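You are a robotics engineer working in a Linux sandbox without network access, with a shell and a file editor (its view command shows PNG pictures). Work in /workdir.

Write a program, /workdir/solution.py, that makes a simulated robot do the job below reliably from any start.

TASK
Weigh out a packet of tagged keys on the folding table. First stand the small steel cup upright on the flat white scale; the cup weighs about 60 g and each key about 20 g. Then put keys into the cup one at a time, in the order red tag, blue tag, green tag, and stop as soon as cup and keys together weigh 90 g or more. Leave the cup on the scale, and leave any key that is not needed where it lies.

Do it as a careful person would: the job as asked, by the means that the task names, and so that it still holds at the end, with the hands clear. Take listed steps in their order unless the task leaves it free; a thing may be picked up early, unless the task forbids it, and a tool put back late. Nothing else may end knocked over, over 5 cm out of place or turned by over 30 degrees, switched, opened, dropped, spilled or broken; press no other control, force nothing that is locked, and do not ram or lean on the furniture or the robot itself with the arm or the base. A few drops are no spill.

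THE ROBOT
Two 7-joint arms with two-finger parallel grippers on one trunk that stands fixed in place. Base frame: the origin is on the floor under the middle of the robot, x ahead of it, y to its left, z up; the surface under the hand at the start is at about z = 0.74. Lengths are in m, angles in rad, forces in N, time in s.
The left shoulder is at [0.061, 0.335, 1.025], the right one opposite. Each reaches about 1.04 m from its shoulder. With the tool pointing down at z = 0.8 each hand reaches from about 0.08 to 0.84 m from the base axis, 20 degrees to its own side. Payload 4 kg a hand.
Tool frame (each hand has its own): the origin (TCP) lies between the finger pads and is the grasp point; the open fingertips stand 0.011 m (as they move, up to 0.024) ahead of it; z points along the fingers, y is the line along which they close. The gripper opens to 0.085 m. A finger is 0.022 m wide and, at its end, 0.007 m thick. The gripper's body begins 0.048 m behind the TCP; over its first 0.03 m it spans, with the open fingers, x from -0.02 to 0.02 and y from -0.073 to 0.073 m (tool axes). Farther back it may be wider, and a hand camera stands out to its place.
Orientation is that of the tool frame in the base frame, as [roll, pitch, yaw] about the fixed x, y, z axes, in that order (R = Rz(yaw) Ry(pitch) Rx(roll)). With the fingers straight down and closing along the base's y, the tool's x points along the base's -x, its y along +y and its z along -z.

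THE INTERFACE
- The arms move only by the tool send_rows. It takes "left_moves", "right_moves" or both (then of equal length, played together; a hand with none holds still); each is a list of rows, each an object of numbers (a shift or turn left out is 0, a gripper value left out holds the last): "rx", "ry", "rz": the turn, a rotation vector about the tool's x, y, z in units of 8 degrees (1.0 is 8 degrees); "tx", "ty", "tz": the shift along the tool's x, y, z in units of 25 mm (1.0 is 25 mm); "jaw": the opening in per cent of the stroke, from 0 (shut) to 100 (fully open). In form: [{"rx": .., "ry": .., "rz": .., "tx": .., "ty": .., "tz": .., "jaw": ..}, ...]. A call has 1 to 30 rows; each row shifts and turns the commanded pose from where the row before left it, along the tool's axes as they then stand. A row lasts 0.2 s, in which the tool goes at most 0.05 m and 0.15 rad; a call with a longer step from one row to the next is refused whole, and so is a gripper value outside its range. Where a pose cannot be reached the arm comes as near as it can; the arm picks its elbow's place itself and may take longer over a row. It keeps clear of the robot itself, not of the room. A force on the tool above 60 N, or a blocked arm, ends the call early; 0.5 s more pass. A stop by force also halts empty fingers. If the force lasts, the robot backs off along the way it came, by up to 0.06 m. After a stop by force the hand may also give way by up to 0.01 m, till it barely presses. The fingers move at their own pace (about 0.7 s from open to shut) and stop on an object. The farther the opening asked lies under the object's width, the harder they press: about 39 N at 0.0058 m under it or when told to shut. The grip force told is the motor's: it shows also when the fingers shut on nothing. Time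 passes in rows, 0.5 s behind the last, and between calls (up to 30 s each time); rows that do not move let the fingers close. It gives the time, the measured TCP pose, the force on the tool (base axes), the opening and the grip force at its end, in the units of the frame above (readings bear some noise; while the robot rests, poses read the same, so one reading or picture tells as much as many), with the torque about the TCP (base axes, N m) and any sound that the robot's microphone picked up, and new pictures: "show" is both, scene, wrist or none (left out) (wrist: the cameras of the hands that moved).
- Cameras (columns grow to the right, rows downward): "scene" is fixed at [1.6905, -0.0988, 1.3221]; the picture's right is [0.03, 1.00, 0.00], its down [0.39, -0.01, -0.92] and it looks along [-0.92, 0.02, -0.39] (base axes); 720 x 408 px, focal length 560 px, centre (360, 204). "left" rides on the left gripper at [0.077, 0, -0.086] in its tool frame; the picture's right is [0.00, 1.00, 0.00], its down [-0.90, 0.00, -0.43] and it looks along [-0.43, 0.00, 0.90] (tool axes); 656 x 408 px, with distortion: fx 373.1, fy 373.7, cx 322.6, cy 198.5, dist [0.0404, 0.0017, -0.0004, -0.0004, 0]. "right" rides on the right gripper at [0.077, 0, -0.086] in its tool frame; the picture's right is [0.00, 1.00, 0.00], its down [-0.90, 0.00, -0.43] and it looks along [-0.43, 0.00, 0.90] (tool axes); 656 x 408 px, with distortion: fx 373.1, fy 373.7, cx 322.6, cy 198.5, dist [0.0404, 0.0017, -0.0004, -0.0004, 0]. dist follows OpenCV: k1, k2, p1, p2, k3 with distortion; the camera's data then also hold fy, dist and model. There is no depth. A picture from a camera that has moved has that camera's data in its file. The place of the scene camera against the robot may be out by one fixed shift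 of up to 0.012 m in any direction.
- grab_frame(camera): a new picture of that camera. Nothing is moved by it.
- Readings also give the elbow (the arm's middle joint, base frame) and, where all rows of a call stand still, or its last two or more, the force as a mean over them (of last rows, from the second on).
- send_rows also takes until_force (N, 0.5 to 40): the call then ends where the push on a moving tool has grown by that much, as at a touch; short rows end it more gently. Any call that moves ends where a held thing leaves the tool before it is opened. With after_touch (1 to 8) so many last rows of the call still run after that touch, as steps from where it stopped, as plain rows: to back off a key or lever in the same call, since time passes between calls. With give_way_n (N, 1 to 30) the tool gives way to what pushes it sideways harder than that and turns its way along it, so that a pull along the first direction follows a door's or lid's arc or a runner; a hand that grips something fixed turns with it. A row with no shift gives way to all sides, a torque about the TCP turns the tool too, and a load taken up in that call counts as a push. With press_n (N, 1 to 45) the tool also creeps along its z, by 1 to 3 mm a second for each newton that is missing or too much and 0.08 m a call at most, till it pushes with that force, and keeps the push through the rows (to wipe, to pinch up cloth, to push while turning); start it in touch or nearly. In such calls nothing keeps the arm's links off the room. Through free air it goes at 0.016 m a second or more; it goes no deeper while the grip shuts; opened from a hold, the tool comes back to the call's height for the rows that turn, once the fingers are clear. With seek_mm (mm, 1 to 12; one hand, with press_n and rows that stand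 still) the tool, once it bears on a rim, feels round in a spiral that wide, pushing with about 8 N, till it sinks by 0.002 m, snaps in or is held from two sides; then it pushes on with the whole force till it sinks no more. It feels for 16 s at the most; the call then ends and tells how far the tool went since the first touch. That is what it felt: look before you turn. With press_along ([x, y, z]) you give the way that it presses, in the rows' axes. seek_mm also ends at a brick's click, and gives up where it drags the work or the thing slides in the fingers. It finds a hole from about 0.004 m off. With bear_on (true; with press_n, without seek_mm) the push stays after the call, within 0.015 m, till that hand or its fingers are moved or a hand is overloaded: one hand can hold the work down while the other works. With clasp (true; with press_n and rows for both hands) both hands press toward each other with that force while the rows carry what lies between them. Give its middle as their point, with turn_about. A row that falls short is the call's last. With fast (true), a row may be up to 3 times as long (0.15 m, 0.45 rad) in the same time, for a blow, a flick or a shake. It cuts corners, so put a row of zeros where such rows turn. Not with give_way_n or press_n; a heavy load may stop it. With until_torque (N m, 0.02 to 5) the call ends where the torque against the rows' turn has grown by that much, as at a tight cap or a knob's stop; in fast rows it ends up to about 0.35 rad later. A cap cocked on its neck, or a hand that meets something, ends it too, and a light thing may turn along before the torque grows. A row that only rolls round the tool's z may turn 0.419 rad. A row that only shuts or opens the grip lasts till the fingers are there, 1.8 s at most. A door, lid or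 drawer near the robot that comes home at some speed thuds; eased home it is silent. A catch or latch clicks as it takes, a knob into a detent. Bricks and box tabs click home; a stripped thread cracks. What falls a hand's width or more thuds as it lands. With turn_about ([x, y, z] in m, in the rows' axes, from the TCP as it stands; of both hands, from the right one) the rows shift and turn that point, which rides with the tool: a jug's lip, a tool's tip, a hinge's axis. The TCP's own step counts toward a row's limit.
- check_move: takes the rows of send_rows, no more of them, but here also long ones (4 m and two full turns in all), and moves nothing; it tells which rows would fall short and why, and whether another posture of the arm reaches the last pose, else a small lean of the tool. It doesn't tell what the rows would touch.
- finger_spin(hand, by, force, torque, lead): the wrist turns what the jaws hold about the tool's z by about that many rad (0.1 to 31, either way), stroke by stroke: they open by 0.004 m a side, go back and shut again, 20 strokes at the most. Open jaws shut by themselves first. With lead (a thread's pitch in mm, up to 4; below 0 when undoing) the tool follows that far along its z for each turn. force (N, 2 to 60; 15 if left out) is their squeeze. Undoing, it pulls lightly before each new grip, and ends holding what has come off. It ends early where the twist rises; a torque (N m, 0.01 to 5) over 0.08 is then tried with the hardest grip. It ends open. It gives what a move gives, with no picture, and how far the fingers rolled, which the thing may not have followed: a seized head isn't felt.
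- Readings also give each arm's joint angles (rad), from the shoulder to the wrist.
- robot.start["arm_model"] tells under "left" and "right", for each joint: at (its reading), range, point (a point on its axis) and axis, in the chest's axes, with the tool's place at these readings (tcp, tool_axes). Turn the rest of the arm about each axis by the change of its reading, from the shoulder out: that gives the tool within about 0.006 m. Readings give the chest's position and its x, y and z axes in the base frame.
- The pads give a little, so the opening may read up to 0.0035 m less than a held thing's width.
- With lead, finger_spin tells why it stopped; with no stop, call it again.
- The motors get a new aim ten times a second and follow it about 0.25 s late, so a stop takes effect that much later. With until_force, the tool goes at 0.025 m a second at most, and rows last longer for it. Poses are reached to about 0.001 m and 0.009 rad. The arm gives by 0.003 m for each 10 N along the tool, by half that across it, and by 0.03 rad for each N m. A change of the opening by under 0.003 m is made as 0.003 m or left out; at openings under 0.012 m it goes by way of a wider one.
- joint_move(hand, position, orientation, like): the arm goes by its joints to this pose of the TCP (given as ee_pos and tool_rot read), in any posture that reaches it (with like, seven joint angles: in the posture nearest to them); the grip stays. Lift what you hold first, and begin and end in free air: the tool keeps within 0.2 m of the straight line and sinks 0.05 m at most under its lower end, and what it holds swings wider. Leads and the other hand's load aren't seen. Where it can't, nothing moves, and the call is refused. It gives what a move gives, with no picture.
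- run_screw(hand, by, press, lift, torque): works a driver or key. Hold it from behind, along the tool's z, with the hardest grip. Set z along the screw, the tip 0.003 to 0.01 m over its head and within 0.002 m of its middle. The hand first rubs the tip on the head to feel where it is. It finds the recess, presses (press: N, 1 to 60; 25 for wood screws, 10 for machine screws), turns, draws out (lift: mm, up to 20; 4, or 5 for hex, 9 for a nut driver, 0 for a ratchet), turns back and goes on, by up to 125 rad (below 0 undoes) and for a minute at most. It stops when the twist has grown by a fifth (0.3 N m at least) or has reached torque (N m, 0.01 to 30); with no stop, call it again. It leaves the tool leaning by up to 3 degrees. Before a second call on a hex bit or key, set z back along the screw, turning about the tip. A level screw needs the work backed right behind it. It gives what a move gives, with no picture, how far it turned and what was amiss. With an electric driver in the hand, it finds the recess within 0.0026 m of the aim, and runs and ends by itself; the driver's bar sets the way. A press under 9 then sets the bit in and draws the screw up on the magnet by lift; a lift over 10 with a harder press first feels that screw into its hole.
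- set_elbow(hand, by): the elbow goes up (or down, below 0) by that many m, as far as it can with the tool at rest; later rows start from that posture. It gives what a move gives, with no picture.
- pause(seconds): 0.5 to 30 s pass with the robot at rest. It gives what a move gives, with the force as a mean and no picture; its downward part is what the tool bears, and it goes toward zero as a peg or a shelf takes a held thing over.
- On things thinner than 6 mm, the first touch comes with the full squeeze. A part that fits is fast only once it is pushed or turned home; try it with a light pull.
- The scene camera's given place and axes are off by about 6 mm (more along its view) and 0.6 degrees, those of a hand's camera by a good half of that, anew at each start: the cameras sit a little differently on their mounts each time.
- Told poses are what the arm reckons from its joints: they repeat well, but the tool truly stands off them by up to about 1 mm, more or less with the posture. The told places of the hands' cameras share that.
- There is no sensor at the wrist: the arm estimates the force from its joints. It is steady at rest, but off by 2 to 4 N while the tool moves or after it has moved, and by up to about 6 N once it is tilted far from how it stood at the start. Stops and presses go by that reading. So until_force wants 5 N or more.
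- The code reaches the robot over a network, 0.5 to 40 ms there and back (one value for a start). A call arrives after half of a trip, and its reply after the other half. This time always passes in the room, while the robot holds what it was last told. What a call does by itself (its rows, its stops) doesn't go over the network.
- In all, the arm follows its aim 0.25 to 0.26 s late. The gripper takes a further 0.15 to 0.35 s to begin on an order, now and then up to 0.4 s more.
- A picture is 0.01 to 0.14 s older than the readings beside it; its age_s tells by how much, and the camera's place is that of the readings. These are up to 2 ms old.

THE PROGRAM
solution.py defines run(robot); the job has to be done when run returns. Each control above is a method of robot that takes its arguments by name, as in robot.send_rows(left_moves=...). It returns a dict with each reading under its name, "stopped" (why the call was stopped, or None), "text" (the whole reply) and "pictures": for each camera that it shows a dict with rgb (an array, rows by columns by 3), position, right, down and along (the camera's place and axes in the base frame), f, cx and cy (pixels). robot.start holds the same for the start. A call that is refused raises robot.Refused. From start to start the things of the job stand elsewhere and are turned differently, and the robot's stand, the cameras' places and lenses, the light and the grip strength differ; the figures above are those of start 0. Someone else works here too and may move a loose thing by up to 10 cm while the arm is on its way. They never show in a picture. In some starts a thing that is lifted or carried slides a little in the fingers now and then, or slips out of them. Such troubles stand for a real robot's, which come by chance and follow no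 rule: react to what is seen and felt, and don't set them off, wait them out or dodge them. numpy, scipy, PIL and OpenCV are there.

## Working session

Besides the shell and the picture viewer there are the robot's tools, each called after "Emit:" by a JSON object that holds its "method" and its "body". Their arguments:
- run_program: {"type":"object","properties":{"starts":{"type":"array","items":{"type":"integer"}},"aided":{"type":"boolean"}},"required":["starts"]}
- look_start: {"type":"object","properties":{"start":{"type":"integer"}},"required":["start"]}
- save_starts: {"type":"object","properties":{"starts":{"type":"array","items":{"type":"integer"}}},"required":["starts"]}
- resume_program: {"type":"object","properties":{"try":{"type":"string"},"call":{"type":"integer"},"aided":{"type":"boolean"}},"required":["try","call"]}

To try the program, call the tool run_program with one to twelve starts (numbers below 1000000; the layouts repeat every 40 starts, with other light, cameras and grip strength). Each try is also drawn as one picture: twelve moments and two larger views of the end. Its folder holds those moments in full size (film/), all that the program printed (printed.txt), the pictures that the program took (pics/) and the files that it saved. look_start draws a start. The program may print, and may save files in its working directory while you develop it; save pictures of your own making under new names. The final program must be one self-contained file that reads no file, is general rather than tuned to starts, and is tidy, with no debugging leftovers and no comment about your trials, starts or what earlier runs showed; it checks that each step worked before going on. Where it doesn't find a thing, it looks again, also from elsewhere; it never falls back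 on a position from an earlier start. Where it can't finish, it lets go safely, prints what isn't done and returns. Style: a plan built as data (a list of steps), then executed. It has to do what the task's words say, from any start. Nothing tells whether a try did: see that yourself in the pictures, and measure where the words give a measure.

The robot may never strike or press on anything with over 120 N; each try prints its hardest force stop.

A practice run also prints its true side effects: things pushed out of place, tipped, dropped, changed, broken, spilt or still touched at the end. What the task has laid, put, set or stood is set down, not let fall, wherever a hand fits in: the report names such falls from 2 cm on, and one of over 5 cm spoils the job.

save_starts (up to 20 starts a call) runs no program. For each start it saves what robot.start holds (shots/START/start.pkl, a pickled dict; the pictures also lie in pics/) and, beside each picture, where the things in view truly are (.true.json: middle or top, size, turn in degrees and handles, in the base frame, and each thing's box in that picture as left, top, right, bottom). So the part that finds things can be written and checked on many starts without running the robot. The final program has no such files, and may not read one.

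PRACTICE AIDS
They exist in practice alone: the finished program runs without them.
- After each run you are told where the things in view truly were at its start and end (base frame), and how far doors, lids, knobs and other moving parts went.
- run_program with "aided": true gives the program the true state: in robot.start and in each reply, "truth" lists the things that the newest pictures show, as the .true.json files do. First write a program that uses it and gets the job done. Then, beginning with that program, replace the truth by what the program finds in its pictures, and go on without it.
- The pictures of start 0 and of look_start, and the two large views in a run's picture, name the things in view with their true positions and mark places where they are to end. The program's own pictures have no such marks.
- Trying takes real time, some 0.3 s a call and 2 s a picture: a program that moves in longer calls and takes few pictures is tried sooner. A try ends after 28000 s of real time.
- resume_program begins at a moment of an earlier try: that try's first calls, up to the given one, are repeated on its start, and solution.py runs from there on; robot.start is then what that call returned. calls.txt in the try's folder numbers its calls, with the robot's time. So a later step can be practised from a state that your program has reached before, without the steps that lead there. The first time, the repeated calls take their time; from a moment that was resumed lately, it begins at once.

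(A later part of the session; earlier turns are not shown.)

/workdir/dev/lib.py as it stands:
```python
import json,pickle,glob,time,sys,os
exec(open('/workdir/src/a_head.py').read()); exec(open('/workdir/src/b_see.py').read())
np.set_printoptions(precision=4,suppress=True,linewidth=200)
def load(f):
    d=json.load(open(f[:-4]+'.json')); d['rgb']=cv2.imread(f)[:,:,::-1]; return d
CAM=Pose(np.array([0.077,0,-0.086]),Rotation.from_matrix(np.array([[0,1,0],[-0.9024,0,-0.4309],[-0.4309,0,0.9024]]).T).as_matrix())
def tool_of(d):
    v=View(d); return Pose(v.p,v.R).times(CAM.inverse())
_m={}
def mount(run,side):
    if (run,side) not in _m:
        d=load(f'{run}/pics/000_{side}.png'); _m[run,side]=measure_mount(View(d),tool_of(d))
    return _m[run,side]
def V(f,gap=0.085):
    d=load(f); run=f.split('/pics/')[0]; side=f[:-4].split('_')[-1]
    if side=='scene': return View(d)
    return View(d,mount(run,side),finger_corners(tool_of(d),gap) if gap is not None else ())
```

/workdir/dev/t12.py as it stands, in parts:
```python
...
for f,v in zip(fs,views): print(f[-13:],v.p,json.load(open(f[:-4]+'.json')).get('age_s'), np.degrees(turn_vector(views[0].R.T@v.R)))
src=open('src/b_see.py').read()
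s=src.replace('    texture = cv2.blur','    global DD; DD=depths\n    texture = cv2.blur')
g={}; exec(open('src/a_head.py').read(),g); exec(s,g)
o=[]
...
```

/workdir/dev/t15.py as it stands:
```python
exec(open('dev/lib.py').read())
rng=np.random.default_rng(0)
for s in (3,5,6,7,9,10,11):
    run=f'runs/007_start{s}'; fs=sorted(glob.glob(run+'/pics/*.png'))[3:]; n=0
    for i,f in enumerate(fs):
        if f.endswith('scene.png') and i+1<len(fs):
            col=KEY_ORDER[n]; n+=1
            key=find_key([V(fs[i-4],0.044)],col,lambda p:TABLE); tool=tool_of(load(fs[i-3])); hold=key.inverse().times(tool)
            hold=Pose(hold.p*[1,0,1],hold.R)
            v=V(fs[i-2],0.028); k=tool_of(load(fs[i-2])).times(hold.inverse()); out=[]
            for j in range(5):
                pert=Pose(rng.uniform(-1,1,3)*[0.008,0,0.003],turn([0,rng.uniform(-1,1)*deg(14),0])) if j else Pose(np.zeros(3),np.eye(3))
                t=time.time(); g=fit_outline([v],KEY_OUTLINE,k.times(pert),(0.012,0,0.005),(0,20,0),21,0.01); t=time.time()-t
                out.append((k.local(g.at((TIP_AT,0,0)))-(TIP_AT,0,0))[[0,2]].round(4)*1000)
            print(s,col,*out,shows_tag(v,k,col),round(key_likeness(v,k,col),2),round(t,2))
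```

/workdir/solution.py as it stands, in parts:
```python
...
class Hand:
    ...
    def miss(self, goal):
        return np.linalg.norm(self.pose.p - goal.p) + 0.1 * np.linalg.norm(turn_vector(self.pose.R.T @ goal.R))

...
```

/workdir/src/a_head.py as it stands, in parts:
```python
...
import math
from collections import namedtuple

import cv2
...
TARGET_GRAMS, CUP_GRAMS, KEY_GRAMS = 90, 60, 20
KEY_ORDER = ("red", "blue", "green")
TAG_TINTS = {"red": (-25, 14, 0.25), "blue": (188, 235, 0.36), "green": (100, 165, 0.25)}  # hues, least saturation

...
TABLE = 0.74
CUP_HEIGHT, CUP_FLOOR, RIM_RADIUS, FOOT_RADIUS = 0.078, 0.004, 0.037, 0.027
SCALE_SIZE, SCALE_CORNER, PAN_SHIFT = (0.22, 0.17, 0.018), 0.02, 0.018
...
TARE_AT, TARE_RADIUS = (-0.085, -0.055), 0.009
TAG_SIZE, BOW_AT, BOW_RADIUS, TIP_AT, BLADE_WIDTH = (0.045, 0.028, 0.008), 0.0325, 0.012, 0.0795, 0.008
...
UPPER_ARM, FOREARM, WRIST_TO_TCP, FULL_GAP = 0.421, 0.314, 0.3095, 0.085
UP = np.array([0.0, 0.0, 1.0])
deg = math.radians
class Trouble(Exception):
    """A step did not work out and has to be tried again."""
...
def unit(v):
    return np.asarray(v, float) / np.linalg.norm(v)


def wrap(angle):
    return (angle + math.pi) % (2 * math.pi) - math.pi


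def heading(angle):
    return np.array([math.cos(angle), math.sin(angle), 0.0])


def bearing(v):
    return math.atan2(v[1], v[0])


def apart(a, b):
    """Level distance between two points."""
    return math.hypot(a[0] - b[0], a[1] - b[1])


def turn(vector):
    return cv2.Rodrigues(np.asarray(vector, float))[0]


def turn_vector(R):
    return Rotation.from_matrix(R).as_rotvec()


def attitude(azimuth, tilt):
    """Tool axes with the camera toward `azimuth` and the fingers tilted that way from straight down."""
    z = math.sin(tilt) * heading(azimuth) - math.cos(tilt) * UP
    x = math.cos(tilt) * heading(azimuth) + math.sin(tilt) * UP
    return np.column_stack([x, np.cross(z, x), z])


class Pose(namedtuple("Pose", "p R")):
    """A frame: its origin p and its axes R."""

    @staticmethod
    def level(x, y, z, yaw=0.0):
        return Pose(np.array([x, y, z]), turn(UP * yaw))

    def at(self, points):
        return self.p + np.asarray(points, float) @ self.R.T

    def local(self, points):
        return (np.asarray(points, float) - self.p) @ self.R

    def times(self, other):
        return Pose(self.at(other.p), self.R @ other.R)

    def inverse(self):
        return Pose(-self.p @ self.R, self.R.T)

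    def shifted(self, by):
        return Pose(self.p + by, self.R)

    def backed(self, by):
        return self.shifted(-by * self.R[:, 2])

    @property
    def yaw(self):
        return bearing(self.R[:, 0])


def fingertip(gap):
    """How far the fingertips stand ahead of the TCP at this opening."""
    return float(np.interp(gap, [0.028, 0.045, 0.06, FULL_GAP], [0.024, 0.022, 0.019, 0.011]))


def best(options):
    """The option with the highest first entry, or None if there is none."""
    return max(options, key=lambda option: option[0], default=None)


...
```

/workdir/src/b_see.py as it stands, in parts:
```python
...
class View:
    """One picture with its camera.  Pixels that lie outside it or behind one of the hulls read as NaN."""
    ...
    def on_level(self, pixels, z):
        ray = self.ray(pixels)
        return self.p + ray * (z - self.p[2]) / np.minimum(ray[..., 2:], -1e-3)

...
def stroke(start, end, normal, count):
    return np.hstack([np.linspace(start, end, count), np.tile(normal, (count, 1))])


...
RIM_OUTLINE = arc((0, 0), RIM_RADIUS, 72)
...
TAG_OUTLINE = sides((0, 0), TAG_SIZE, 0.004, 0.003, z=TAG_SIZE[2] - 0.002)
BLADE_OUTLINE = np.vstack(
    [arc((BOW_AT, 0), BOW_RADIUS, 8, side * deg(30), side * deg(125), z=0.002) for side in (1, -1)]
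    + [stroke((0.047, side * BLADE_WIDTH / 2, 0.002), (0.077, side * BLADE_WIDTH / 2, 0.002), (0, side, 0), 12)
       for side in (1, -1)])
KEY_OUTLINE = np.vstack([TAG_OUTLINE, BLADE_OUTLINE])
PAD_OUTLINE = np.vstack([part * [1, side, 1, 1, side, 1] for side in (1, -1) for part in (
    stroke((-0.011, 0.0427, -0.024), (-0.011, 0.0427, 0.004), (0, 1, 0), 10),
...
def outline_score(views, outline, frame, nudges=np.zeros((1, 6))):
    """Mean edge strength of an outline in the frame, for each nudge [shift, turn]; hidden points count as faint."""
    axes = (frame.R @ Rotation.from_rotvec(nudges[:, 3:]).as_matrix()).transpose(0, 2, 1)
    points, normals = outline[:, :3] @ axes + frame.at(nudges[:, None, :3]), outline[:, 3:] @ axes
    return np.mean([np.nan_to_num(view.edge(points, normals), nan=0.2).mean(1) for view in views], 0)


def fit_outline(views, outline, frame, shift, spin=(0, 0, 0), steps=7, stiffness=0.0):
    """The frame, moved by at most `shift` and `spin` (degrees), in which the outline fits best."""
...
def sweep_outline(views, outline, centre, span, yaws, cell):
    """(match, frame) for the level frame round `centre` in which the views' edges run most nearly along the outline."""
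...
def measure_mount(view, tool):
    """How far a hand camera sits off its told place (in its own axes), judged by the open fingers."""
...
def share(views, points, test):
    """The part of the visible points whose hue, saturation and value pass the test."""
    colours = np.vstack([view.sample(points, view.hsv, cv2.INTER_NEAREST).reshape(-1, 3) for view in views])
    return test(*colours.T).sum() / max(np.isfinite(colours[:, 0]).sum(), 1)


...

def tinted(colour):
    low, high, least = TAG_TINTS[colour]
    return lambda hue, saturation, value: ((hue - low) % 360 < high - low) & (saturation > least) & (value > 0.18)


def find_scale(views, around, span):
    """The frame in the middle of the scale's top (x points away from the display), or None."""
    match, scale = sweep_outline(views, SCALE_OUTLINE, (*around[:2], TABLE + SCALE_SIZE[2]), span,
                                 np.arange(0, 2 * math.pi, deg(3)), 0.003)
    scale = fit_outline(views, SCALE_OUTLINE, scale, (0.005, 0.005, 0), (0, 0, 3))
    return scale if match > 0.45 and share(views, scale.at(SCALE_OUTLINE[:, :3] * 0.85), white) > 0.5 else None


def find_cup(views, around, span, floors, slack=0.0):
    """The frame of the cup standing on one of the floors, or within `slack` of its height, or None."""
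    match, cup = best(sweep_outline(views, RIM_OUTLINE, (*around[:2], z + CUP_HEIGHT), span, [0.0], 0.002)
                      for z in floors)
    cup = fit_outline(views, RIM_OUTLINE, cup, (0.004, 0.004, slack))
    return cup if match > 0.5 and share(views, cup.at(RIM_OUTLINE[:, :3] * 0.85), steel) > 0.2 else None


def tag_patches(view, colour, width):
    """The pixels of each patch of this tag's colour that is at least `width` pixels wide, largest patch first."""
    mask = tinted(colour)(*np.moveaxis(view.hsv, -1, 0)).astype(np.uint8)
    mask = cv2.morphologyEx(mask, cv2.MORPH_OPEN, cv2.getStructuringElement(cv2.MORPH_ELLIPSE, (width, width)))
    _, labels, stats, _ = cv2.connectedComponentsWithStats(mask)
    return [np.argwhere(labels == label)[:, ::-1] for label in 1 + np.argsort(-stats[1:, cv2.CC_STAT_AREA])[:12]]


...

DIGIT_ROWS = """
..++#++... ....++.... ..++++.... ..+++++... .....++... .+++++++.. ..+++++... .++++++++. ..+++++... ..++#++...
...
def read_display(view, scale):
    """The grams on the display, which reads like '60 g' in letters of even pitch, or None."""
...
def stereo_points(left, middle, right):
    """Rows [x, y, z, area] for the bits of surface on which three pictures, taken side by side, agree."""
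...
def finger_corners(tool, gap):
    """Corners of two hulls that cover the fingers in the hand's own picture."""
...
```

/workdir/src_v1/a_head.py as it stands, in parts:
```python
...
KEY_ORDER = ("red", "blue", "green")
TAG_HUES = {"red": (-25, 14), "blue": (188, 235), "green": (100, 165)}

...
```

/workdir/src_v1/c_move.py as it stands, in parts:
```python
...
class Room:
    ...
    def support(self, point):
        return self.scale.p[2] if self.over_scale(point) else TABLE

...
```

View /workdir/view/a.png

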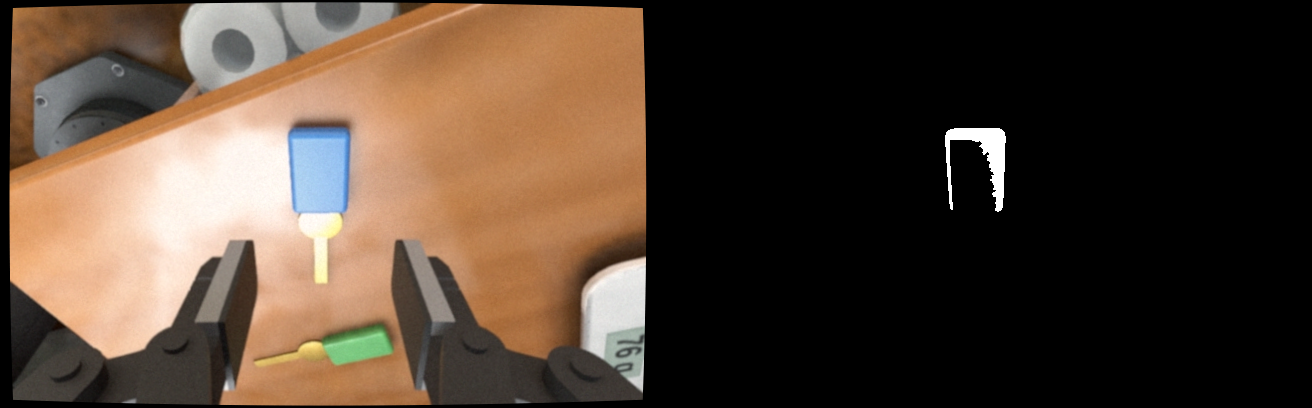

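```bash
cd /workdir && python3 - <<'EOF'
p='src/a_head.py'; s=open(p).read()
s=s.replace('''TAG_TINTS = {"red": (-25, 14, 0.25), "blue": (188, 235, 0.36), "green": (100, 165, 0.25)}  # hues, least saturation''','''TAG_HUES = {"red": (-25, 14), "blue": (188, 235), "green": (100, 165)}''')
open(p,'w').write(s)
p='src/b_see.py'; s=open(p).read()
s=s.replace('''def tinted(colour):
    low, high, least = TAG_TINTS[colour]
''','''def tinted(colour, least):
    """The test for a tag's colour with at least this saturation."""
    low, high = TAG_HUES[colour]
''').replace("(saturation > least) & (value > 0.18)","(saturation > least) & (value > 0.15)")
a=s.index('def tag_patches'); b=s.index('DIGIT_ROWS = ')
s=s[:a]+'''def patches(view, test, width):
    """The pixels of each patch that passes the test and is at least `width` pixels wide, largest patch first."""
    mask = test(*np.moveaxis(view.hsv, -1, 0)).astype(np.uint8)
    mask = cv2.morphologyEx(mask, cv2.MORPH_OPEN, cv2.getStructuringElement(cv2.MORPH_ELLIPSE, (width, width)))
    _, labels, stats, _ = cv2.connectedComponentsWithStats(mask)
    return [np.argwhere(labels == label)[:, ::-1] for label in 1 + np.argsort(-stats[1:, cv2.CC_STAT_AREA])[:12]]


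def shows_tag(view, key, colour):
    return share([view], key.at(TAG_OUTLINE[:, :3] * 0.75), tinted(colour, 0.15)) > 0.6


def key_likeness(view, key, test):
    """How well the picture shows, in this frame, a key whose tag passes the test; 0 if it does not."""
    tag, blade = (outline_score([view], part, key)[0] for part in (TAG_OUTLINE, BLADE_OUTLINE))
    metal = share([view], key.at([(x, 0, 0.002) for x in np.linspace(0.028, 0.075, 16)]), brass)
    inside, outside = (share([view], key.at(TAG_OUTLINE[:, :3] + out * TAG_OUTLINE[:, 3:]), test)
                       for out in (-0.004, 0.007))
    return (tag + blade + 0.3 * metal) * (tag > 0.3 and metal > 0.25 and inside > 0.7 and outside < 0.35)


def find_key(views, colour, support):
    """The frame of the lying key with this tag, or None.  support(point) is the height of what it lies on."""
    found = [(0.0, None)]
    for view, test in itertools.product(views, (tinted(colour, least) for least in (0.45, 0.3, 0.17))):
        for pixels in patches(view, test, 5):
            floor = support(view.on_level(pixels.mean(0), TABLE + SCALE_SIZE[2]))
            spots = view.on_level(pixels, floor + TAG_SIZE[2] - 0.002)[:, :2]
            centre, size, angle = cv2.minAreaRect(spots.astype(np.float32))
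            if 0.02 < min(size) < 0.04 and 0.03 < max(size) < 0.058:
                keys = (Pose.level(*centre, floor, deg(angle + 90 * quarter)) for quarter in range(4))
                keys = (fit_outline([view], KEY_OUTLINE, key, (0.003, 0.003, 0), (0, 0, 7)) for key in keys)
                found += [(key_likeness(view, key, test), key) for key in keys]
    return best(found)[1]


def tag_in_cup(view, cup, colour):
    """The direction in which this tag leans in the cup, or None if it is not seen there."""
    for pixels in patches(view, tinted(colour, 0.33), 17):
        spots = cup.local(view.on_level(pixels, cup.p[2]))
        if np.mean(np.linalg.norm(spots, axis=1) < RIM_RADIUS) > 0.4:
            return cup.yaw + bearing(spots.mean(0))
    return None


'''+s[b:]
s=s.replace('''PAD_OUTLINE = ''','''HELD_KEY_OUTLINE = np.vstack([BLADE_OUTLINE] + [
    stroke((x, -half, z), (x, half, z), (1, 0, 0), 12)
    for x, half, z in ((-0.0222, 0.009, 0.0012), (0.0222, 0.009, 0.0072), (TIP_AT, 0.0025, 0.0025))])
PAD_OUTLINE = ''',1)
open(p,'w').write(s)
EOF
sed -i "s/key_likeness(v,k,col)/key_likeness(v,k,tinted(col,0.3))/" dev/t14.py dev/t15.py; sed -i 's/fit_outline(\[v\],KEY_OUTLINE/fit_outline([v],HELD_KEY_OUTLINE/' dev/t15.py; python3 dev/t14.py; python3 dev/t15.py
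```

```text
4 red BAD [ 15.6115 390.6589  22.0129] 0.9412661552429199
15 green BAD [-95.7676  28.388  -71.084 ] 1.576314377784729
37 green BAD [-83.4735 -71.2814  49.5277] 1.5645323276519776
106 11 [-0.4489 -0.4185 -0.1479] [1.9727 2.0466 0.9652] [5.1458 6.6572 2.6305]
1 [array([ 3.8, -1.5, -0.8]), array([ 3. ,  0.3, -0.2]), array([2.3, 0.5, 0.2])] 1.8
2 [array([-0.2,  0.2, -0.4]), array([ 0.8, -0.4,  0.9]), array([ 0.9, -0.6, -0.7])] 1.6
3 [array([-0.3, -3.4, -0.3]), array([-2.4, -3.6, -1.3]), array([-2.1, -2.3, -0.8])] 1.8
    cup 0.84 0.83 [ 0.8372 -0.0718  0.836 ] [20, None, None] [False, False, False]
    cup 0.8 0.5 [ 0.8378 -0.0724  0.836 ] [24, -40, None] [False, False, False]
4 [array([-2.4, -0.4,  1.3]), array([-4.3, -1. ,  0.8]), array([-4.4,  0.1,  1.6])] 2.2
    cup 0.76 0.78 [ 0.8864 -0.0186  0.836 ] [-23, None, None] [False, False, False]
5 [array([-0.7,  3.2,  1.4]), array([-2.2,  3.4,  0.6]), array([-1.5,  3.3, -0.1])] 2.3
    cup 0.74 0.78 [ 0.8389 -0.0672  0.836 ] [-31, None, None] [False, False, False]
    cup 0.82 0.43 [ 0.8396 -0.0651  0.836 ] [-36, 31, None] [False, False, False]
6 [array([2.5, 0.2, 0.8]), array([ 2.6,  3.8, -0.5]), array([ 2.1,  0.6, -1.5])] 2.1
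    cup 0.77 0.72 [ 0.8411 -0.0684  0.836 ] [-22, None, None] [False, False, False]
    cup 0.84 0.72 [ 0.8401 -0.068   0.836 ] [None, -30, None] [False, False, False]
7 [array([-3.3,  2.7,  1.2]), array([-3.1,  2.3,  1.2]), array([-2.5,  2.8, -0.3])] 2.0
    cup 0.73 0.79 [ 0.8884 -0.0695  0.836 ] [-19, None, None] [False, False, False]
    cup 0.86 0.74 [ 0.8878 -0.0687  0.836 ] [None, -26, None] [False, False, False]
8 [array([ 3.8,  4.2, -0.1]), array([5. , 7.2, 0.7]), array([3.3, 3.3, 0.4])] 2.2
    cup 0.77 0.81 [ 0.8407 -0.068   0.836 ] [-35, None, None] [False, False, False]
9 [array([0.6, 1.7, 0.2]), array([0.1, 0.3, 0.5]), array([ 1. , -0.8,  0.5])] 2.2
    cup 0.85 0.81 [ 0.8402 -0.0696  0.836 ] [23, None, None] [False, True, False]
    cup 0.78 0.54 [ 0.8393 -0.0699  0.836 ] [24, -39, None] [False, False, False]
10 [array([-4.3,  0.7,  1.1]), array([-2.2,  0.4, -0.1]), array([-4.5,  1.2,  0.4])] 2.0
    cup 0.74 0.74 [ 0.8388 -0.0695  0.836 ] [-19, None, None] [False, False, False]
    cup 0.74 0.62 [ 0.839  -0.0704  0.836 ] [-12, -83, None] [False, False, False]
11 [array([-0.6,  0.3,  0.6]), array([ 2. , -1.4, -0.2]), array([ 0.8, -0.4,  1.5])] 1.6
    cup 0.83 0.71 [ 0.8402 -0.0204  0.836 ] [27, None, None] [False, False, False]
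    cup 0.78 0.51 [ 0.8401 -0.0211  0.836 ] [29, -46, None] [False, False, False]
12 [array([ 0. ,  1. , -0.3]), array([ 0.2, -0.9,  0.1]), array([1. , 0. , 0.8])] 2.1
    cup 0.75 0.82 [ 0.8884 -0.0736  0.836 ] [-23, None, None] [False, False, False]
3 red [ 1.7 -1.4] [ 5.1 -2.9] [ 5.2 -2.9] [ 1.5 -1.2] [ 4.1 -2.1] True 0.0 0.1
3 blue [ 1.2 -1.3] [ 1.7 -1.6] [ 0.8 -1.1] [ 2.9 -2.2] [-0.9 -0.3] True 0.0 0.11
5 red [ 3.6 -3.1] [ 1.7 -2.3] [ 3.4 -2.9] [-0.4 -1.3] [ 5.1 -3.8] True 0.0 0.11
5 blue [ 2.9 -2.2] [ 0.2 -1.3] [ 2.3 -2.1] [ 4.8 -2.7] [ 2.6 -2.3] True 0.0 0.09
6 red [ 2.4 -2.2] [ 1.7 -2.1] [ 2.3 -2.1] [ 2.5 -2.3] [ 0.5 -1.4] True 0.0 0.1
6 blue [ 2.4 -1.5] [ 1.2 -1. ] [ 1.1 -1. ] [ 0.7 -0.7] [ 1.1 -0.9] True 0.0 0.12
7 red [ 0.5 -0.5] [-0.1 -1.3] [-0.1 -1.2] [ 0.9 -0.3] [ 0.3 -0. ] True 0.0 0.09
7 blue [-0.  -1.6] [-0.1 -1.7] [-0.1 -1.6] [-1.4 -1.5] [-0.2 -1.7] True 0.0 0.1
9 red [ 3.2 -2. ] [ 4.1 -2.3] [ 4.3 -2.5] [ 2.5 -1.6] [ 2.3 -1.5] True 0.0 0.1
9 blue [ 0.7 -1.7] [ 0.7 -1.7] [ 1.  -1.6] [ 1.3 -1.8] [ 0.3 -1.4] True 0.0 0.1
10 red [ 0.4 -3.5] [ 1.3 -4.1] [ 2.8 -4.6] [ 0.3 -3.4] [ 2.6 -4.5] True 0.0 0.09
10 blue [-0.  -1.3] [-2.1 -5.9] [ 1.  -1.6] [ 0.2 -1.6] [ 1.  -1.5] True 0.89 0.1
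11 red [ 0.8 -1. ] [ 1.7 -1.8] [-0.3 -0.6] [ 2.6 -2.2] [ 2.2 -1.9] True 0.0 0.1
11 blue [ 1.2 -0.9] [-0.7 -0.3] [-1.1  0. ] [-2.   0.3] [ 2.  -1.5] True 0.0 0.1
```

```bash
cd /workdir && python3 - <<'EOF'
p='src/b_see.py'; s=open(p).read()
a=s.index('def find_cup'); b=s.index('def patches')
s=s[:a]+'''def find_cup(views, around, span, support):
    """The frame of the upright cup, or None.  support(point) is the height of the table or the scale there."""
    _, cup = best(sweep_outline(views, RIM_OUTLINE, (*around[:2], TABLE + CUP_HEIGHT + up), span, [0.0], 0.002)
                  for up in (0.004, 0.016))
    floor = support(cup.p)
    slack = 0.006 if floor == TABLE else 0.0  # it may stand on a tray
    match, cup = sweep_outline(views, RIM_OUTLINE, (*cup.p[:2], floor + CUP_HEIGHT + slack), 0.12, [0.0], 0.002)
    cup = fit_outline(views, RIM_OUTLINE, cup, (0.005, 0.005, slack))
    return cup if match > 0.5 and share(views, cup.at(RIM_OUTLINE[:, :3] * 0.85), steel) > 0.2 else None


'''+s[b:]
s=s.replace("inside > 0.7 and outside < 0.35","inside > 0.85 and outside < 0.35")
open(p,'w').write(s)

p='src/a_head.py'; s=open(p).read()
s=s.replace('''from collections import namedtuple
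''','''from collections import Counter, namedtuple
from functools import partial
''')
s=s.replace('''    def backed(self, by):''','''    def raised(self, by):
        return self.shifted(UP * by)

    def turned(self, angle):
        return Pose(self.p, turn(UP * angle) @ self.R)

    def backed(self, by):''')
s=s.replace('''    @property
    def yaw(self):''','''    def miss(self, other):
        """The distance to another frame, with 0.1 m counted for each radian between them."""
        angle = math.acos(np.clip((np.sum(self.R * other.R) - 1) / 2, -1, 1))
        return np.linalg.norm(self.p - other.p) + 0.1 * angle

    @property
    def yaw(self):''')
open(p,'w').write(s)
EOF
cat > src/c_move.py <<'EOF'
# ---------------------------------------------------------------- free space

# A body is an array of balls, rows [x, y, z, radius].

def mirrored(balls):
    return np.vstack([balls, np.multiply(balls, [1, -1, 1, 1])])


def placed(frame, balls):
    return np.hstack([frame.at(balls[:, :3]), balls[:, 3:]])


@cache
def finger_balls(gap):
    half, tip = gap / 2, fingertip(gap)
    return mirrored([(x, half + 0.0037, tip - back, 0.0037)
                     for x in (-0.0073, 0, 0.0073) for back in (0.004, 0.011, 0.018, 0.026, 0.034)])


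@cache
def hand_balls(gap):
    """The gripper without its fingers, the camera and the wrist."""
    half, tip = gap / 2, fingertip(gap)
    knuckles = [(x, half + out, tip - back, radius) for x in (-0.007, 0.007)
                for out, back, radius in ((0.009, 0.028, 0.005), (0.012, 0.042, 0.008), (0.016, 0.06, 0.013))]
    palm = [(0, 0.022, -0.068, 0.022), (0, 0.048, -0.072, 0.024), (0.055, 0.028, -0.165, 0.028)]
    trunk = [(0, 0, z, 0.046) for z in np.arange(-0.105, -0.33, -0.04)]
    return np.vstack([mirrored(knuckles + palm), trunk, [(0.083, 0, -0.098, 0.03)]])


KEY_BALLS = np.vstack([mirrored([(x, 0.01, 0.004, 0.004) for x in (-0.0185, -0.006, 0.006, 0.0185)]),
                       mirrored([(BOW_AT, 0.009, 0.002, 0.003)]),
                       [(x, 0, 0.002, 0.003) for x in np.linspace(0.028, TIP_AT - 0.003, 8)]])
CUP_BALLS = np.array([(*(heading(deg(a)) * (radius - 0.005) + UP * z), 0.005) for a in range(0, 360, 30)
                      for radius, z in ((RIM_RADIUS, -0.005), (FOOT_RADIUS, 0.005 - CUP_HEIGHT))])
NO_BALLS = np.zeros((0, 4))


def box_distance(points, centre, size, corner=0.0):
    over = np.abs(points - centre) - np.divide(size, 2)
    flat = np.linalg.norm(np.maximum(over[:, :2] + corner, 0), axis=1) - corner
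    return np.hypot(np.maximum(flat, 0), np.maximum(over[:, 2], 0))


def key_distance(points):
    return np.min([box_distance(points, (0, 0, 0.004), TAG_SIZE),
                   box_distance(points, (BOW_AT, 0, 0.002), (2 * BOW_RADIUS, 2 * BOW_RADIUS, 0.004), BOW_RADIUS),
                   box_distance(points, (TIP_AT - 0.02, 0, 0.002), (0.04, BLADE_WIDTH, 0.004))], 0)


def cup_wall_distance(points):
    spots = np.column_stack([np.linalg.norm(points[:, :2], axis=1) - RIM_RADIUS, points[:, 2]]) + 0.0015
    wall = np.array([FOOT_RADIUS - RIM_RADIUS, -CUP_HEIGHT])
    along = np.clip(spots @ wall / (wall @ wall), 0, 1)
    return np.linalg.norm(spots - along[:, None] * wall, axis=1) - 0.0015


class Room:
    """What is known to be on the table."""

    def __init__(self):
        self.scale = self.cup = None
        self.keys = {}  # colour: frame of the lying key
        self.packed = {}  # colour: the way that the key leans in the cup
        self.clutter = cKDTree([-UP])

    @property
    def pan(self):
        return self.scale.at((PAN_SHIFT, 0, 0))

    def cup_on_pan(self):
        return self.cup is not None and self.cup.R[2, 2] > 0.9 and apart(self.cup.p, self.pan) < 0.035

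    def over_scale(self, point, border=0.0):
        return bool((np.abs(self.scale.local(point)[:2]) < np.divide(SCALE_SIZE[:2], 2) + border).all())

    def support(self, point):
        return self.scale.p[2] if self.over_scale(point) else TABLE

    def key_in_cup(self, azimuth, lean, height=0.0, back=0.02):
        """The frame of a key that leans toward `azimuth`, its tip `height` over the cup's floor, `back` off its axis."""
        x, y = -math.cos(lean) * UP - math.sin(lean) * heading(azimuth), heading(azimuth - math.pi / 2)
        R = np.column_stack([x, y, np.cross(x, y)])
        tip = self.cup.p + UP * (CUP_FLOOR - CUP_HEIGHT + height) - heading(azimuth) * back
        return Pose(tip - R @ (TIP_AT, 0, 0.002), R)

    def set_clutter(self, surface):
        """Take these bits of surface, but for the cup's, as the tops of solid things that are to be left alone."""
        surface = surface[surface[:, 2] > TABLE + 0.03]
        if self.cup is not None:
            middle = self.cup.at((0, 0, -CUP_HEIGHT / 2))
            surface = surface[np.linalg.norm((surface[:, :3] - middle)[:, :2], axis=1) > RIM_RADIUS + 0.018]
        cells, members = np.unique(np.rint(surface[:, :3] / 0.008), axis=0, return_inverse=True)
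        tops = cells[np.bincount(members.ravel(), surface[:, 3]) > 5e-6] * 0.008
        tops = tops[cKDTree(tops).query_ball_point(tops, 0.015, return_length=True) > 3]
        columns = np.vstack([tops - UP * drop for drop in np.arange(0, 0.3, 0.016)] + [-UP])
        self.clutter = cKDTree(np.unique(columns.round(3), axis=0))

    def clearance(self, bodies, ignore=()):
        """For each body, its least distance from anything that is not named in `ignore`."""
        bodies = np.asarray(bodies)
        points = bodies[..., :3].reshape(-1, 3)
        gaps = [self.clutter.query(points, distance_upper_bound=0.12)[0]]
        if "table" not in ignore:
            gaps.append(points[:, 2] - TABLE)
        if self.scale is not None:
            spots = self.scale.local(points)
            gaps.append(box_distance(spots, (*TARE_AT, 0), (2 * TARE_RADIUS, 2 * TARE_RADIUS, 0.004), TARE_RADIUS))
            if "scale" not in ignore:
                gaps.append(box_distance(spots, (0, 0, -SCALE_SIZE[2] / 2), SCALE_SIZE, SCALE_CORNER))
        keys = dict(self.keys)
        if self.cup is not None and "cup" not in ignore:
            gaps.append(cup_wall_distance(self.cup.local(points)))
            keys |= {colour: self.key_in_cup(azimuth, deg(30 - 6 * rank))
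                     for rank, (colour, azimuth) in enumerate(self.packed.items())}
        gaps += [key_distance(key.local(points)) for colour, key in keys.items() if colour not in ignore]
        return (np.min(gaps, 0).reshape(bodies.shape[:-1]) - bodies[..., 3]).min(-1)


# ---------------------------------------------------------------- the hands

# What a hand holds: its name, the tool's pose in its frame, and the frame from which it was taken.
Load = namedtuple("Load", "name hold origin")


class Hand:
    """One arm with its gripper and camera."""

    def __init__(self, robot, side, room, readings):
        self.robot, self.side, self.room, self.readings = robot, side, room, readings
        model = robot.start["arm_model"][side]
        self.shoulder = np.add(robot.start["chest position"], model["point"][1])
        self.spin_sign = -np.sign(np.dot(model["axis"][6], model["tool_axes"][2]))
        self.base_sign = np.sign(model["axis"][0][2])
        self.rest = Pose(self.shoulder + (0.3, 0, 0.09), attitude(0, 0))
        plain = View(robot.start["pictures"][side])
        self.mount_error = measure_mount(plain, self.pose)
        self.camera = self.pose.inverse().times(Pose(plain.p, plain.R))
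        self.load, self.tried = None, []

    def reading(self, name):
        return self.readings[f"{self.side}_{name}"]

    @property
    def pose(self):
        return Pose(np.array(self.reading("ee_pos")), Rotation.from_euler("xyz", self.reading("tool_rot")).as_matrix())

    @property
    def gap(self):
        return self.reading("finger_gap")

    def look(self):
        """A picture taken once the arm has come to rest."""
        self.readings.update(self.robot.pause(seconds=0.6))
        picture = self.robot.grab_frame(camera=self.side)["pictures"][self.side]
        return View(picture, self.mount_error, finger_corners(self.pose, self.gap))

    def facing(self, target, distance, azimuth, tilt):
        """The tool pose from which the camera looks straight at the target."""
        R = attitude(azimuth, tilt)
        return Pose(target - R @ (self.camera.p + distance * self.camera.R[:, 2]), R)

    def outward(self, point):
        return bearing(point - self.shoulder)

    def reluctance(self, grasp):
        """A cost for each time that this grasp has been tried before."""
        return 2 * sum(grasp.miss(earlier) < 0.02 for earlier in self.tried)

    def swing_and_roll(self, pose):
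        """The fingers' lean from straight down, as a turn vector, and the camera's roll from facing outward."""
        x, y, z = pose.R[:, 2]
        swing = np.array([y, -x, 0]) / max(math.hypot(x, y), 1e-9) * math.acos(np.clip(-z, -1, 1))
        return swing, wrap(bearing(turn(-swing) @ pose.R[:, 0]) - self.outward(pose.p))

    def forearm(self, pose):
        """Elbow and wrist for this tool pose, or None unless the elbow can be up and the wrist between the shoulders."""
        wrist = pose.backed(WRIST_TO_TCP).p
        span = np.linalg.norm(wrist - self.shoulder)
        if not 0.3 < span < UPPER_ARM + FOREARM - 0.012 or abs(wrist[1]) > abs(self.shoulder[1]) + 0.02:
            return None
        line = (wrist - self.shoulder) / span
        along = (UPPER_ARM ** 2 - FOREARM ** 2 + span ** 2) / (2 * span)
        elbow = self.shoulder + along * line + math.sqrt(UPPER_ARM ** 2 - along ** 2) * unit(UP - line[2] * line)
        return (elbow, wrist) if unit(wrist - elbow) @ pose.R[:, 2] > math.cos(1.95) else None

    def clearance(self, poses, body, ignore=()):
        """For each pose, the room round the forearm and this body on the tool; -1 where it is out of reach."""
        spaces, bodies = np.full(len(poses), -1.0), {}
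        for i, pose in enumerate(poses):
            if joints := self.forearm(pose):
                bodies[i] = np.vstack([placed(pose, body), np.hstack([np.linspace(*joints, 6), np.full((6, 1), 0.05)])])
        if bodies:
            spaces[list(bodies)] = self.room.clearance(list(bodies.values()), ignore)
        return spaces

    def body(self, gap=None):
        """The hand with its fingers and its load."""
        gap, load = round(gap or self.gap, 3), NO_BALLS
        if self.load:
            load = placed(self.load.hold.inverse(), CUP_BALLS if self.load.name == "cup" else KEY_BALLS)
        return np.vstack([hand_balls(gap), finger_balls(gap), load])

    def sweep(self, corners):
        """Poses, 0.02 m and 0.1 rad apart, from the present pose through the corners, never winding up the wrist."""
        last, joints = self.pose, self.reading("joint angles")
        swing, roll = self.swing_and_roll(last)
        wound = self.spin_sign * (joints[6] + joints[4] * math.cos(joints[5]))
        roll, poses = wound + wrap(roll - wound), []
        for corner in corners:
            new_swing, new_roll = self.swing_and_roll(corner)
            if abs(wrap(new_roll - roll)) < deg(30) and abs(roll + wrap(new_roll - roll)) < deg(200):
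                new_roll = roll + wrap(new_roll - roll)
            angle = np.linalg.norm(new_swing - swing) + abs(new_roll - roll)
            count = max(1, math.ceil(max(np.linalg.norm(corner.p - last.p) / 0.02, angle / 0.1)))
            for part in np.arange(1, count + 1) / count:
                p = last.p + part * (corner.p - last.p)
                R = turn(swing + part * (new_swing - swing)) @ attitude(
                    self.outward(p) + roll + part * (new_roll - roll), 0)
                reach = p - WRIST_TO_TCP * R[:, 2] - self.shoulder
                excess = np.linalg.norm(reach) - (UPPER_ARM + FOREARM - 0.015)
                poses.append(Pose(p - unit(reach * [1, 1, 0]) * 1.15 * max(excess, 0) * (part < 1), R))
            last, swing, roll = corner, new_swing, new_roll
        return poses

    def send(self, rows, **options):
        """Play rows; returns why they were stopped, if they were."""
        for first in range(0, len(rows), 30):
            self.readings.update(self.robot.send_rows(**{f"{self.side}_moves": rows[first:first + 30]}, **options))
            if self.readings["stopped"]:
                break
        return self.readings["stopped"]

    def follow(self, poses, pace=0.02, **options):
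        """Go through the poses in rows of about `pace` m."""
        rows, last = [], self.pose
        for pose in poses:
            step = last.inverse().times(pose)
            spin = turn_vector(step.R)
            count = max(1, math.ceil(max(np.linalg.norm(step.p) / (pace * 1.05), np.linalg.norm(spin) / 0.12)))
            for i in range(count):
                values = (*(turn(-spin * i / count) @ step.p / count / 0.025), *(spin / count / deg(8)))
                rows.append(dict(zip(("tx", "ty", "tz", "rx", "ry", "rz"), map(float, values))))
            last = pose
        return self.send(rows, **options)

    def run_to(self, poses, pace=0.02):
        """Follow the poses and make sure of the last one."""
        for _ in range(3):
            if stopped := self.follow(poses, pace):
                raise Trouble(f"the {self.side} hand was {stopped}")
            if not 0.003 < self.pose.miss(poses[-1]) < 0.03:
                break
            poses = poses[-1:]
        if self.pose.miss(poses[-1]) > 0.008:
            raise Trouble(f"the {self.side} hand fell short of its place")

    def travel(self, goal, margin=0.025):
        """Go to the goal by the lowest way that keeps the margin, or what its ends leave of it."""
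        start, ways = self.pose, []
        for level in [None, *(max(start.p[2], goal.p[2]) + np.arange(0, 0.3, 0.015))]:
            corners = [end.raised(level - end.p[2]) for end in (start, goal) if level and level > end.p[2] + 0.002]
            poses = [start] + self.sweep(corners + [goal])
            spaces = self.clearance(poses, self.body())
            gone = np.cumsum([0] + [np.linalg.norm(a.p - b.p) for a, b in zip(poses, poses[1:])])
            wanted = np.minimum(margin, np.minimum(spaces[0] + 0.2 * gone, spaces[-1] + 0.2 * (gone[-1] - gone)))
            ways.append(((spaces - wanted).min(), poses[1:]))
            if ways[-1][0] > -0.002:
                break
        spare, poses = best(ways)
        if spare < -0.6 * margin:
            raise Trouble(f"the {self.side} hand has no clear way")
        self.run_to(poses, 0.02 if self.load else 0.04)

    def feel(self, goal, force=6):
        """Creep toward the goal; True if something was touched on the way."""
        stopped = self.follow([goal], 0.003, until_force=force)
        if stopped and "as was asked" not in stopped:
            raise Trouble(f"the {self.side} hand was {stopped}")
        return bool(stopped)

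    def set_gap(self, gap):
        if abs(gap - self.gap) > 0.003:
            self.send([{"jaw": min(100.0, 100 * gap / FULL_GAP)}])

    def grip(self, load, least, most):
        """Shut the fingers on a thing whose width lies between the bounds."""
        wide = self.gap
        self.send([{"jaw": 0}])
        if not least < self.gap < most:
            self.set_gap(wide)
            raise Trouble("the fingers did not shut on it")
        self.load = load

    def let_go(self):
        self.set_gap(FULL_GAP if self.load.name == "cup" else self.gap + 0.01)
        self.load = None

    def take_posture(self, goal):
        """Go by the joints to a pose in free air, ending with the elbow up and the wrist unwound."""
        like = [self.base_sign * self.outward(goal.p), 0.5, 0.0, 1.4, 0.0, 1.0, 0.0]
        self.readings.update(self.robot.joint_move(
            hand=self.side, position=goal.p.tolist(), like=[float(angle) for angle in like],
            orientation=Rotation.from_matrix(goal.R).as_euler("xyz").tolist()))


EOF
sed -i 's/from functools import partial/from functools import cache, partial/' src/a_head.py
cat > src/d_job.py <<'EOF'
# ---------------------------------------------------------------- choosing grips

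# A way to take a thing: the tool's pose is frame.times(hold), with the fingers open to `gap`.
Grip = namedtuple("Grip", "merit hand frame hold gap")

HOVER, RELEASE_GAP = 0.065, 0.038


def cup_on_spot(hand, hold, spot):
    """The cup's frame when this hand stands it on the spot with the fingers pointing outward."""
    return Pose.level(*(spot + UP * CUP_HEIGHT), hand.outward(spot) - bearing(hold.R[:, 2]))


def plan_cup(hands):
    """The roomiest grip on the cup's sides with which it can be stood on the pan."""
    room, grips = hands[0].room, []
    frames = [room.cup.turned(deg(azimuth) - room.cup.yaw) for azimuth in range(-80, 81, 10)]
    for hand, frame, tilt in itertools.product(hands, frames, (30, 40, 50)):
        hold = Pose(-UP * 0.022, attitude(0, deg(tilt)))
        grasp, place = frame.times(hold), cup_on_spot(hand, hold, room.pan).times(hold)
        poses = [grasp, grasp.backed(0.04), grasp.backed(0.08), grasp.raised(0.07), place, place.raised(0.06)]
        spaces = hand.clearance(poses, hand_balls(FULL_GAP), ("cup",))
        spaces = np.array([room.clearance(placed(grasp, finger_balls(FULL_GAP)), ("cup",)), spaces[0], spaces[1:].min()])
        if spaces.min() > 0.002:
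            cost = (abs(wrap(frame.yaw - hand.outward(grasp.p))) + abs(tilt - 36) / 30 + hand.reluctance(grasp)
                    + 50 * np.maximum([0.01, 0.02, 0.045] - spaces, 0).sum())
            grips.append(Grip(-cost, hand, frame, hold, FULL_GAP))
    if not grips:
        raise Trouble("no hand can get at the cup")
    return best(grips)


def plan_release(hand, hold):
    """(merit, entry pose, release pose) of the gentlest way to stand a held key in the cup, or None."""
    room, options = hand.room, []
    body = np.vstack([hand_balls(RELEASE_GAP), finger_balls(RELEASE_GAP)])
    for turned, lean, back in itertools.product((0, -15, 15, -30, 30, -45, 45), (20, 15, 10), (0.014, 0.019)):
        azimuth = hand.outward(room.cup.p) + deg(turned)
        for height in np.arange(0.004, 0.041, 0.003):
            cost = 100 * height + 5 * math.cos(deg(lean)) + abs(turned) / 25 - 4.3
            if options and cost > -best(options)[0]:
                break
            key = room.key_in_cup(azimuth, deg(lean), height, back)
            rise = UP * (CUP_HEIGHT + 0.018 - height) + heading(azimuth) * 0.006
            keys = [key.shifted(rise * part) for part in (0, 0.25, 0.6, 1)]
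            if room.clearance([placed(key, KEY_BALLS) for key in keys], ("scale",)).min() > 0.002:
                poses = [key.times(hold) for key in keys]
                space = hand.clearance(poses, body).min() if abs(hand.swing_and_roll(poses[0])[1]) < deg(100) else -1
                if space > 0.003:
                    options.append((-cost, poses[-1], poses[0]))
                if space > 0.003 or space == -1:
                    break
    return best(options)


@cache
def tag_hold(tilt, side, along, flipped):
    """The tool's pose in a lying key's frame when the fingertips stand on the ground beside its tag."""
    R = turn((deg(side), 0, 0)) @ (attitude(0, deg(tilt)) if flipped else attitude(math.pi, -deg(tilt)))
    fingers = placed(Pose(np.zeros(3), R), finger_balls(TAG_SIZE[1]))
    pinch = R @ (0, 0, fingertip(TAG_SIZE[1]) - 0.004)
    return Pose(np.array([along - pinch[0], -pinch[1], 0.001 - (fingers[:, 2] - fingers[:, 3]).min()]), R)


def tag_grips(hands, colour, skews, flipped):
    """The grips that can take a lying key by its tag's sides, best first.  A skew grip turns the key as it shuts."""
    room, grips = hands[0].room, []
    key = room.keys[colour]
    ground = ("table", colour) + (("scale",) if room.over_scale(key.p) else ())
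    for hand, skew, tilt, side in itertools.product(hands, skews, (10, 0, 20, -10, -20, 35, -35, 50), (0, 5, -5)):
        frame = key.turned(deg(skew))
        if skew and room.clearance(placed(frame, KEY_BALLS), ground) < 0:
            continue
        for along, gap in itertools.product((-0.009, -0.004, 0.001, 0.006), (0.056,) if skew else (0.044, 0.037)):
            hold = tag_hold(tilt, side, along, flipped)
            grasp = frame.times(hold)
            roll = abs(hand.swing_and_roll(grasp)[1])
            space = hand.clearance([grasp, grasp.raised(0.03), grasp.raised(HOVER)], hand_balls(gap), (colour,)).min()
            if space == -1 or roll > deg(180 if hand.side == "left" else 150):
                break
            fingers = room.clearance(placed(grasp, finger_balls(gap)), ground)
            if space > 0.004 and fingers > 0.001:
                cost = (abs(tilt - 8) / 15 + abs(side) / 4 + abs(skew) / 8 + 60 * (along + 0.009) + 0.4 * (gap < 0.04)
                        + 150 * max(0.02 - space, 0) + 600 * max(0.004 - fingers, 0) + 4 * max(roll - deg(165), 0)
                        + (hand.side == "right") + hand.reluctance(grasp))
                grips.append(Grip(-cost, hand, frame, hold, gap))
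    return sorted(grips, key=lambda grip: -grip.merit)


def plan_key(hands, colour):
    """The best grip with which the key can be put in the cup, or else one with which it can be laid elsewhere."""
    spare = []
    for skews in ((0,), (15, -15, 28, -28)):
        grips = tag_grips(hands, colour, skews, False)
        options = [(grip.merit + release[0], grip) for grip in grips[:16]
                   if (release := plan_release(grip.hand, grip.hold))]
        if options:
            return best(options)[1]
        spare += grips + tag_grips(hands, colour, skews, True)
    if not spare:
        raise Trouble("no hand can get at it")
    return best(spare)


# ---------------------------------------------------------------- the job

# Places of the right hand for the first look at the table, and places round the scale for any later search.
SURVEY_STATIONS = ((0.52, -0.22, 1.15), (0.64, -0.2, 1.13), (0.76, -0.17, 1.11))
SEARCH_SPOTS = ((-0.2, 0.08, 0), (-0.05, 0.13, 0), (0.02, 0, 0), (-0.16, -0.1, 0), (-0.02, -0.22, 0), (0.13, 0, 0))


class Job:
    """The actions of the plan, and what they have seen so far."""

    def __init__(self, robot):
        self.room, readings = Room(), dict(robot.start)
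        self.hands = self.left, self.right = [Hand(robot, side, self.room, readings) for side in ("left", "right")]
        self.active = None  # the hand that is not at rest
        self.unfolded = self.weighed = False
        self.grams = CUP_GRAMS  # the cup with the keys in it
        self.offered = None  # the key that was last taken up
        self.first_seen, self.lost_at = {}, {}

    def use(self, hand):
        """Make room for this hand."""
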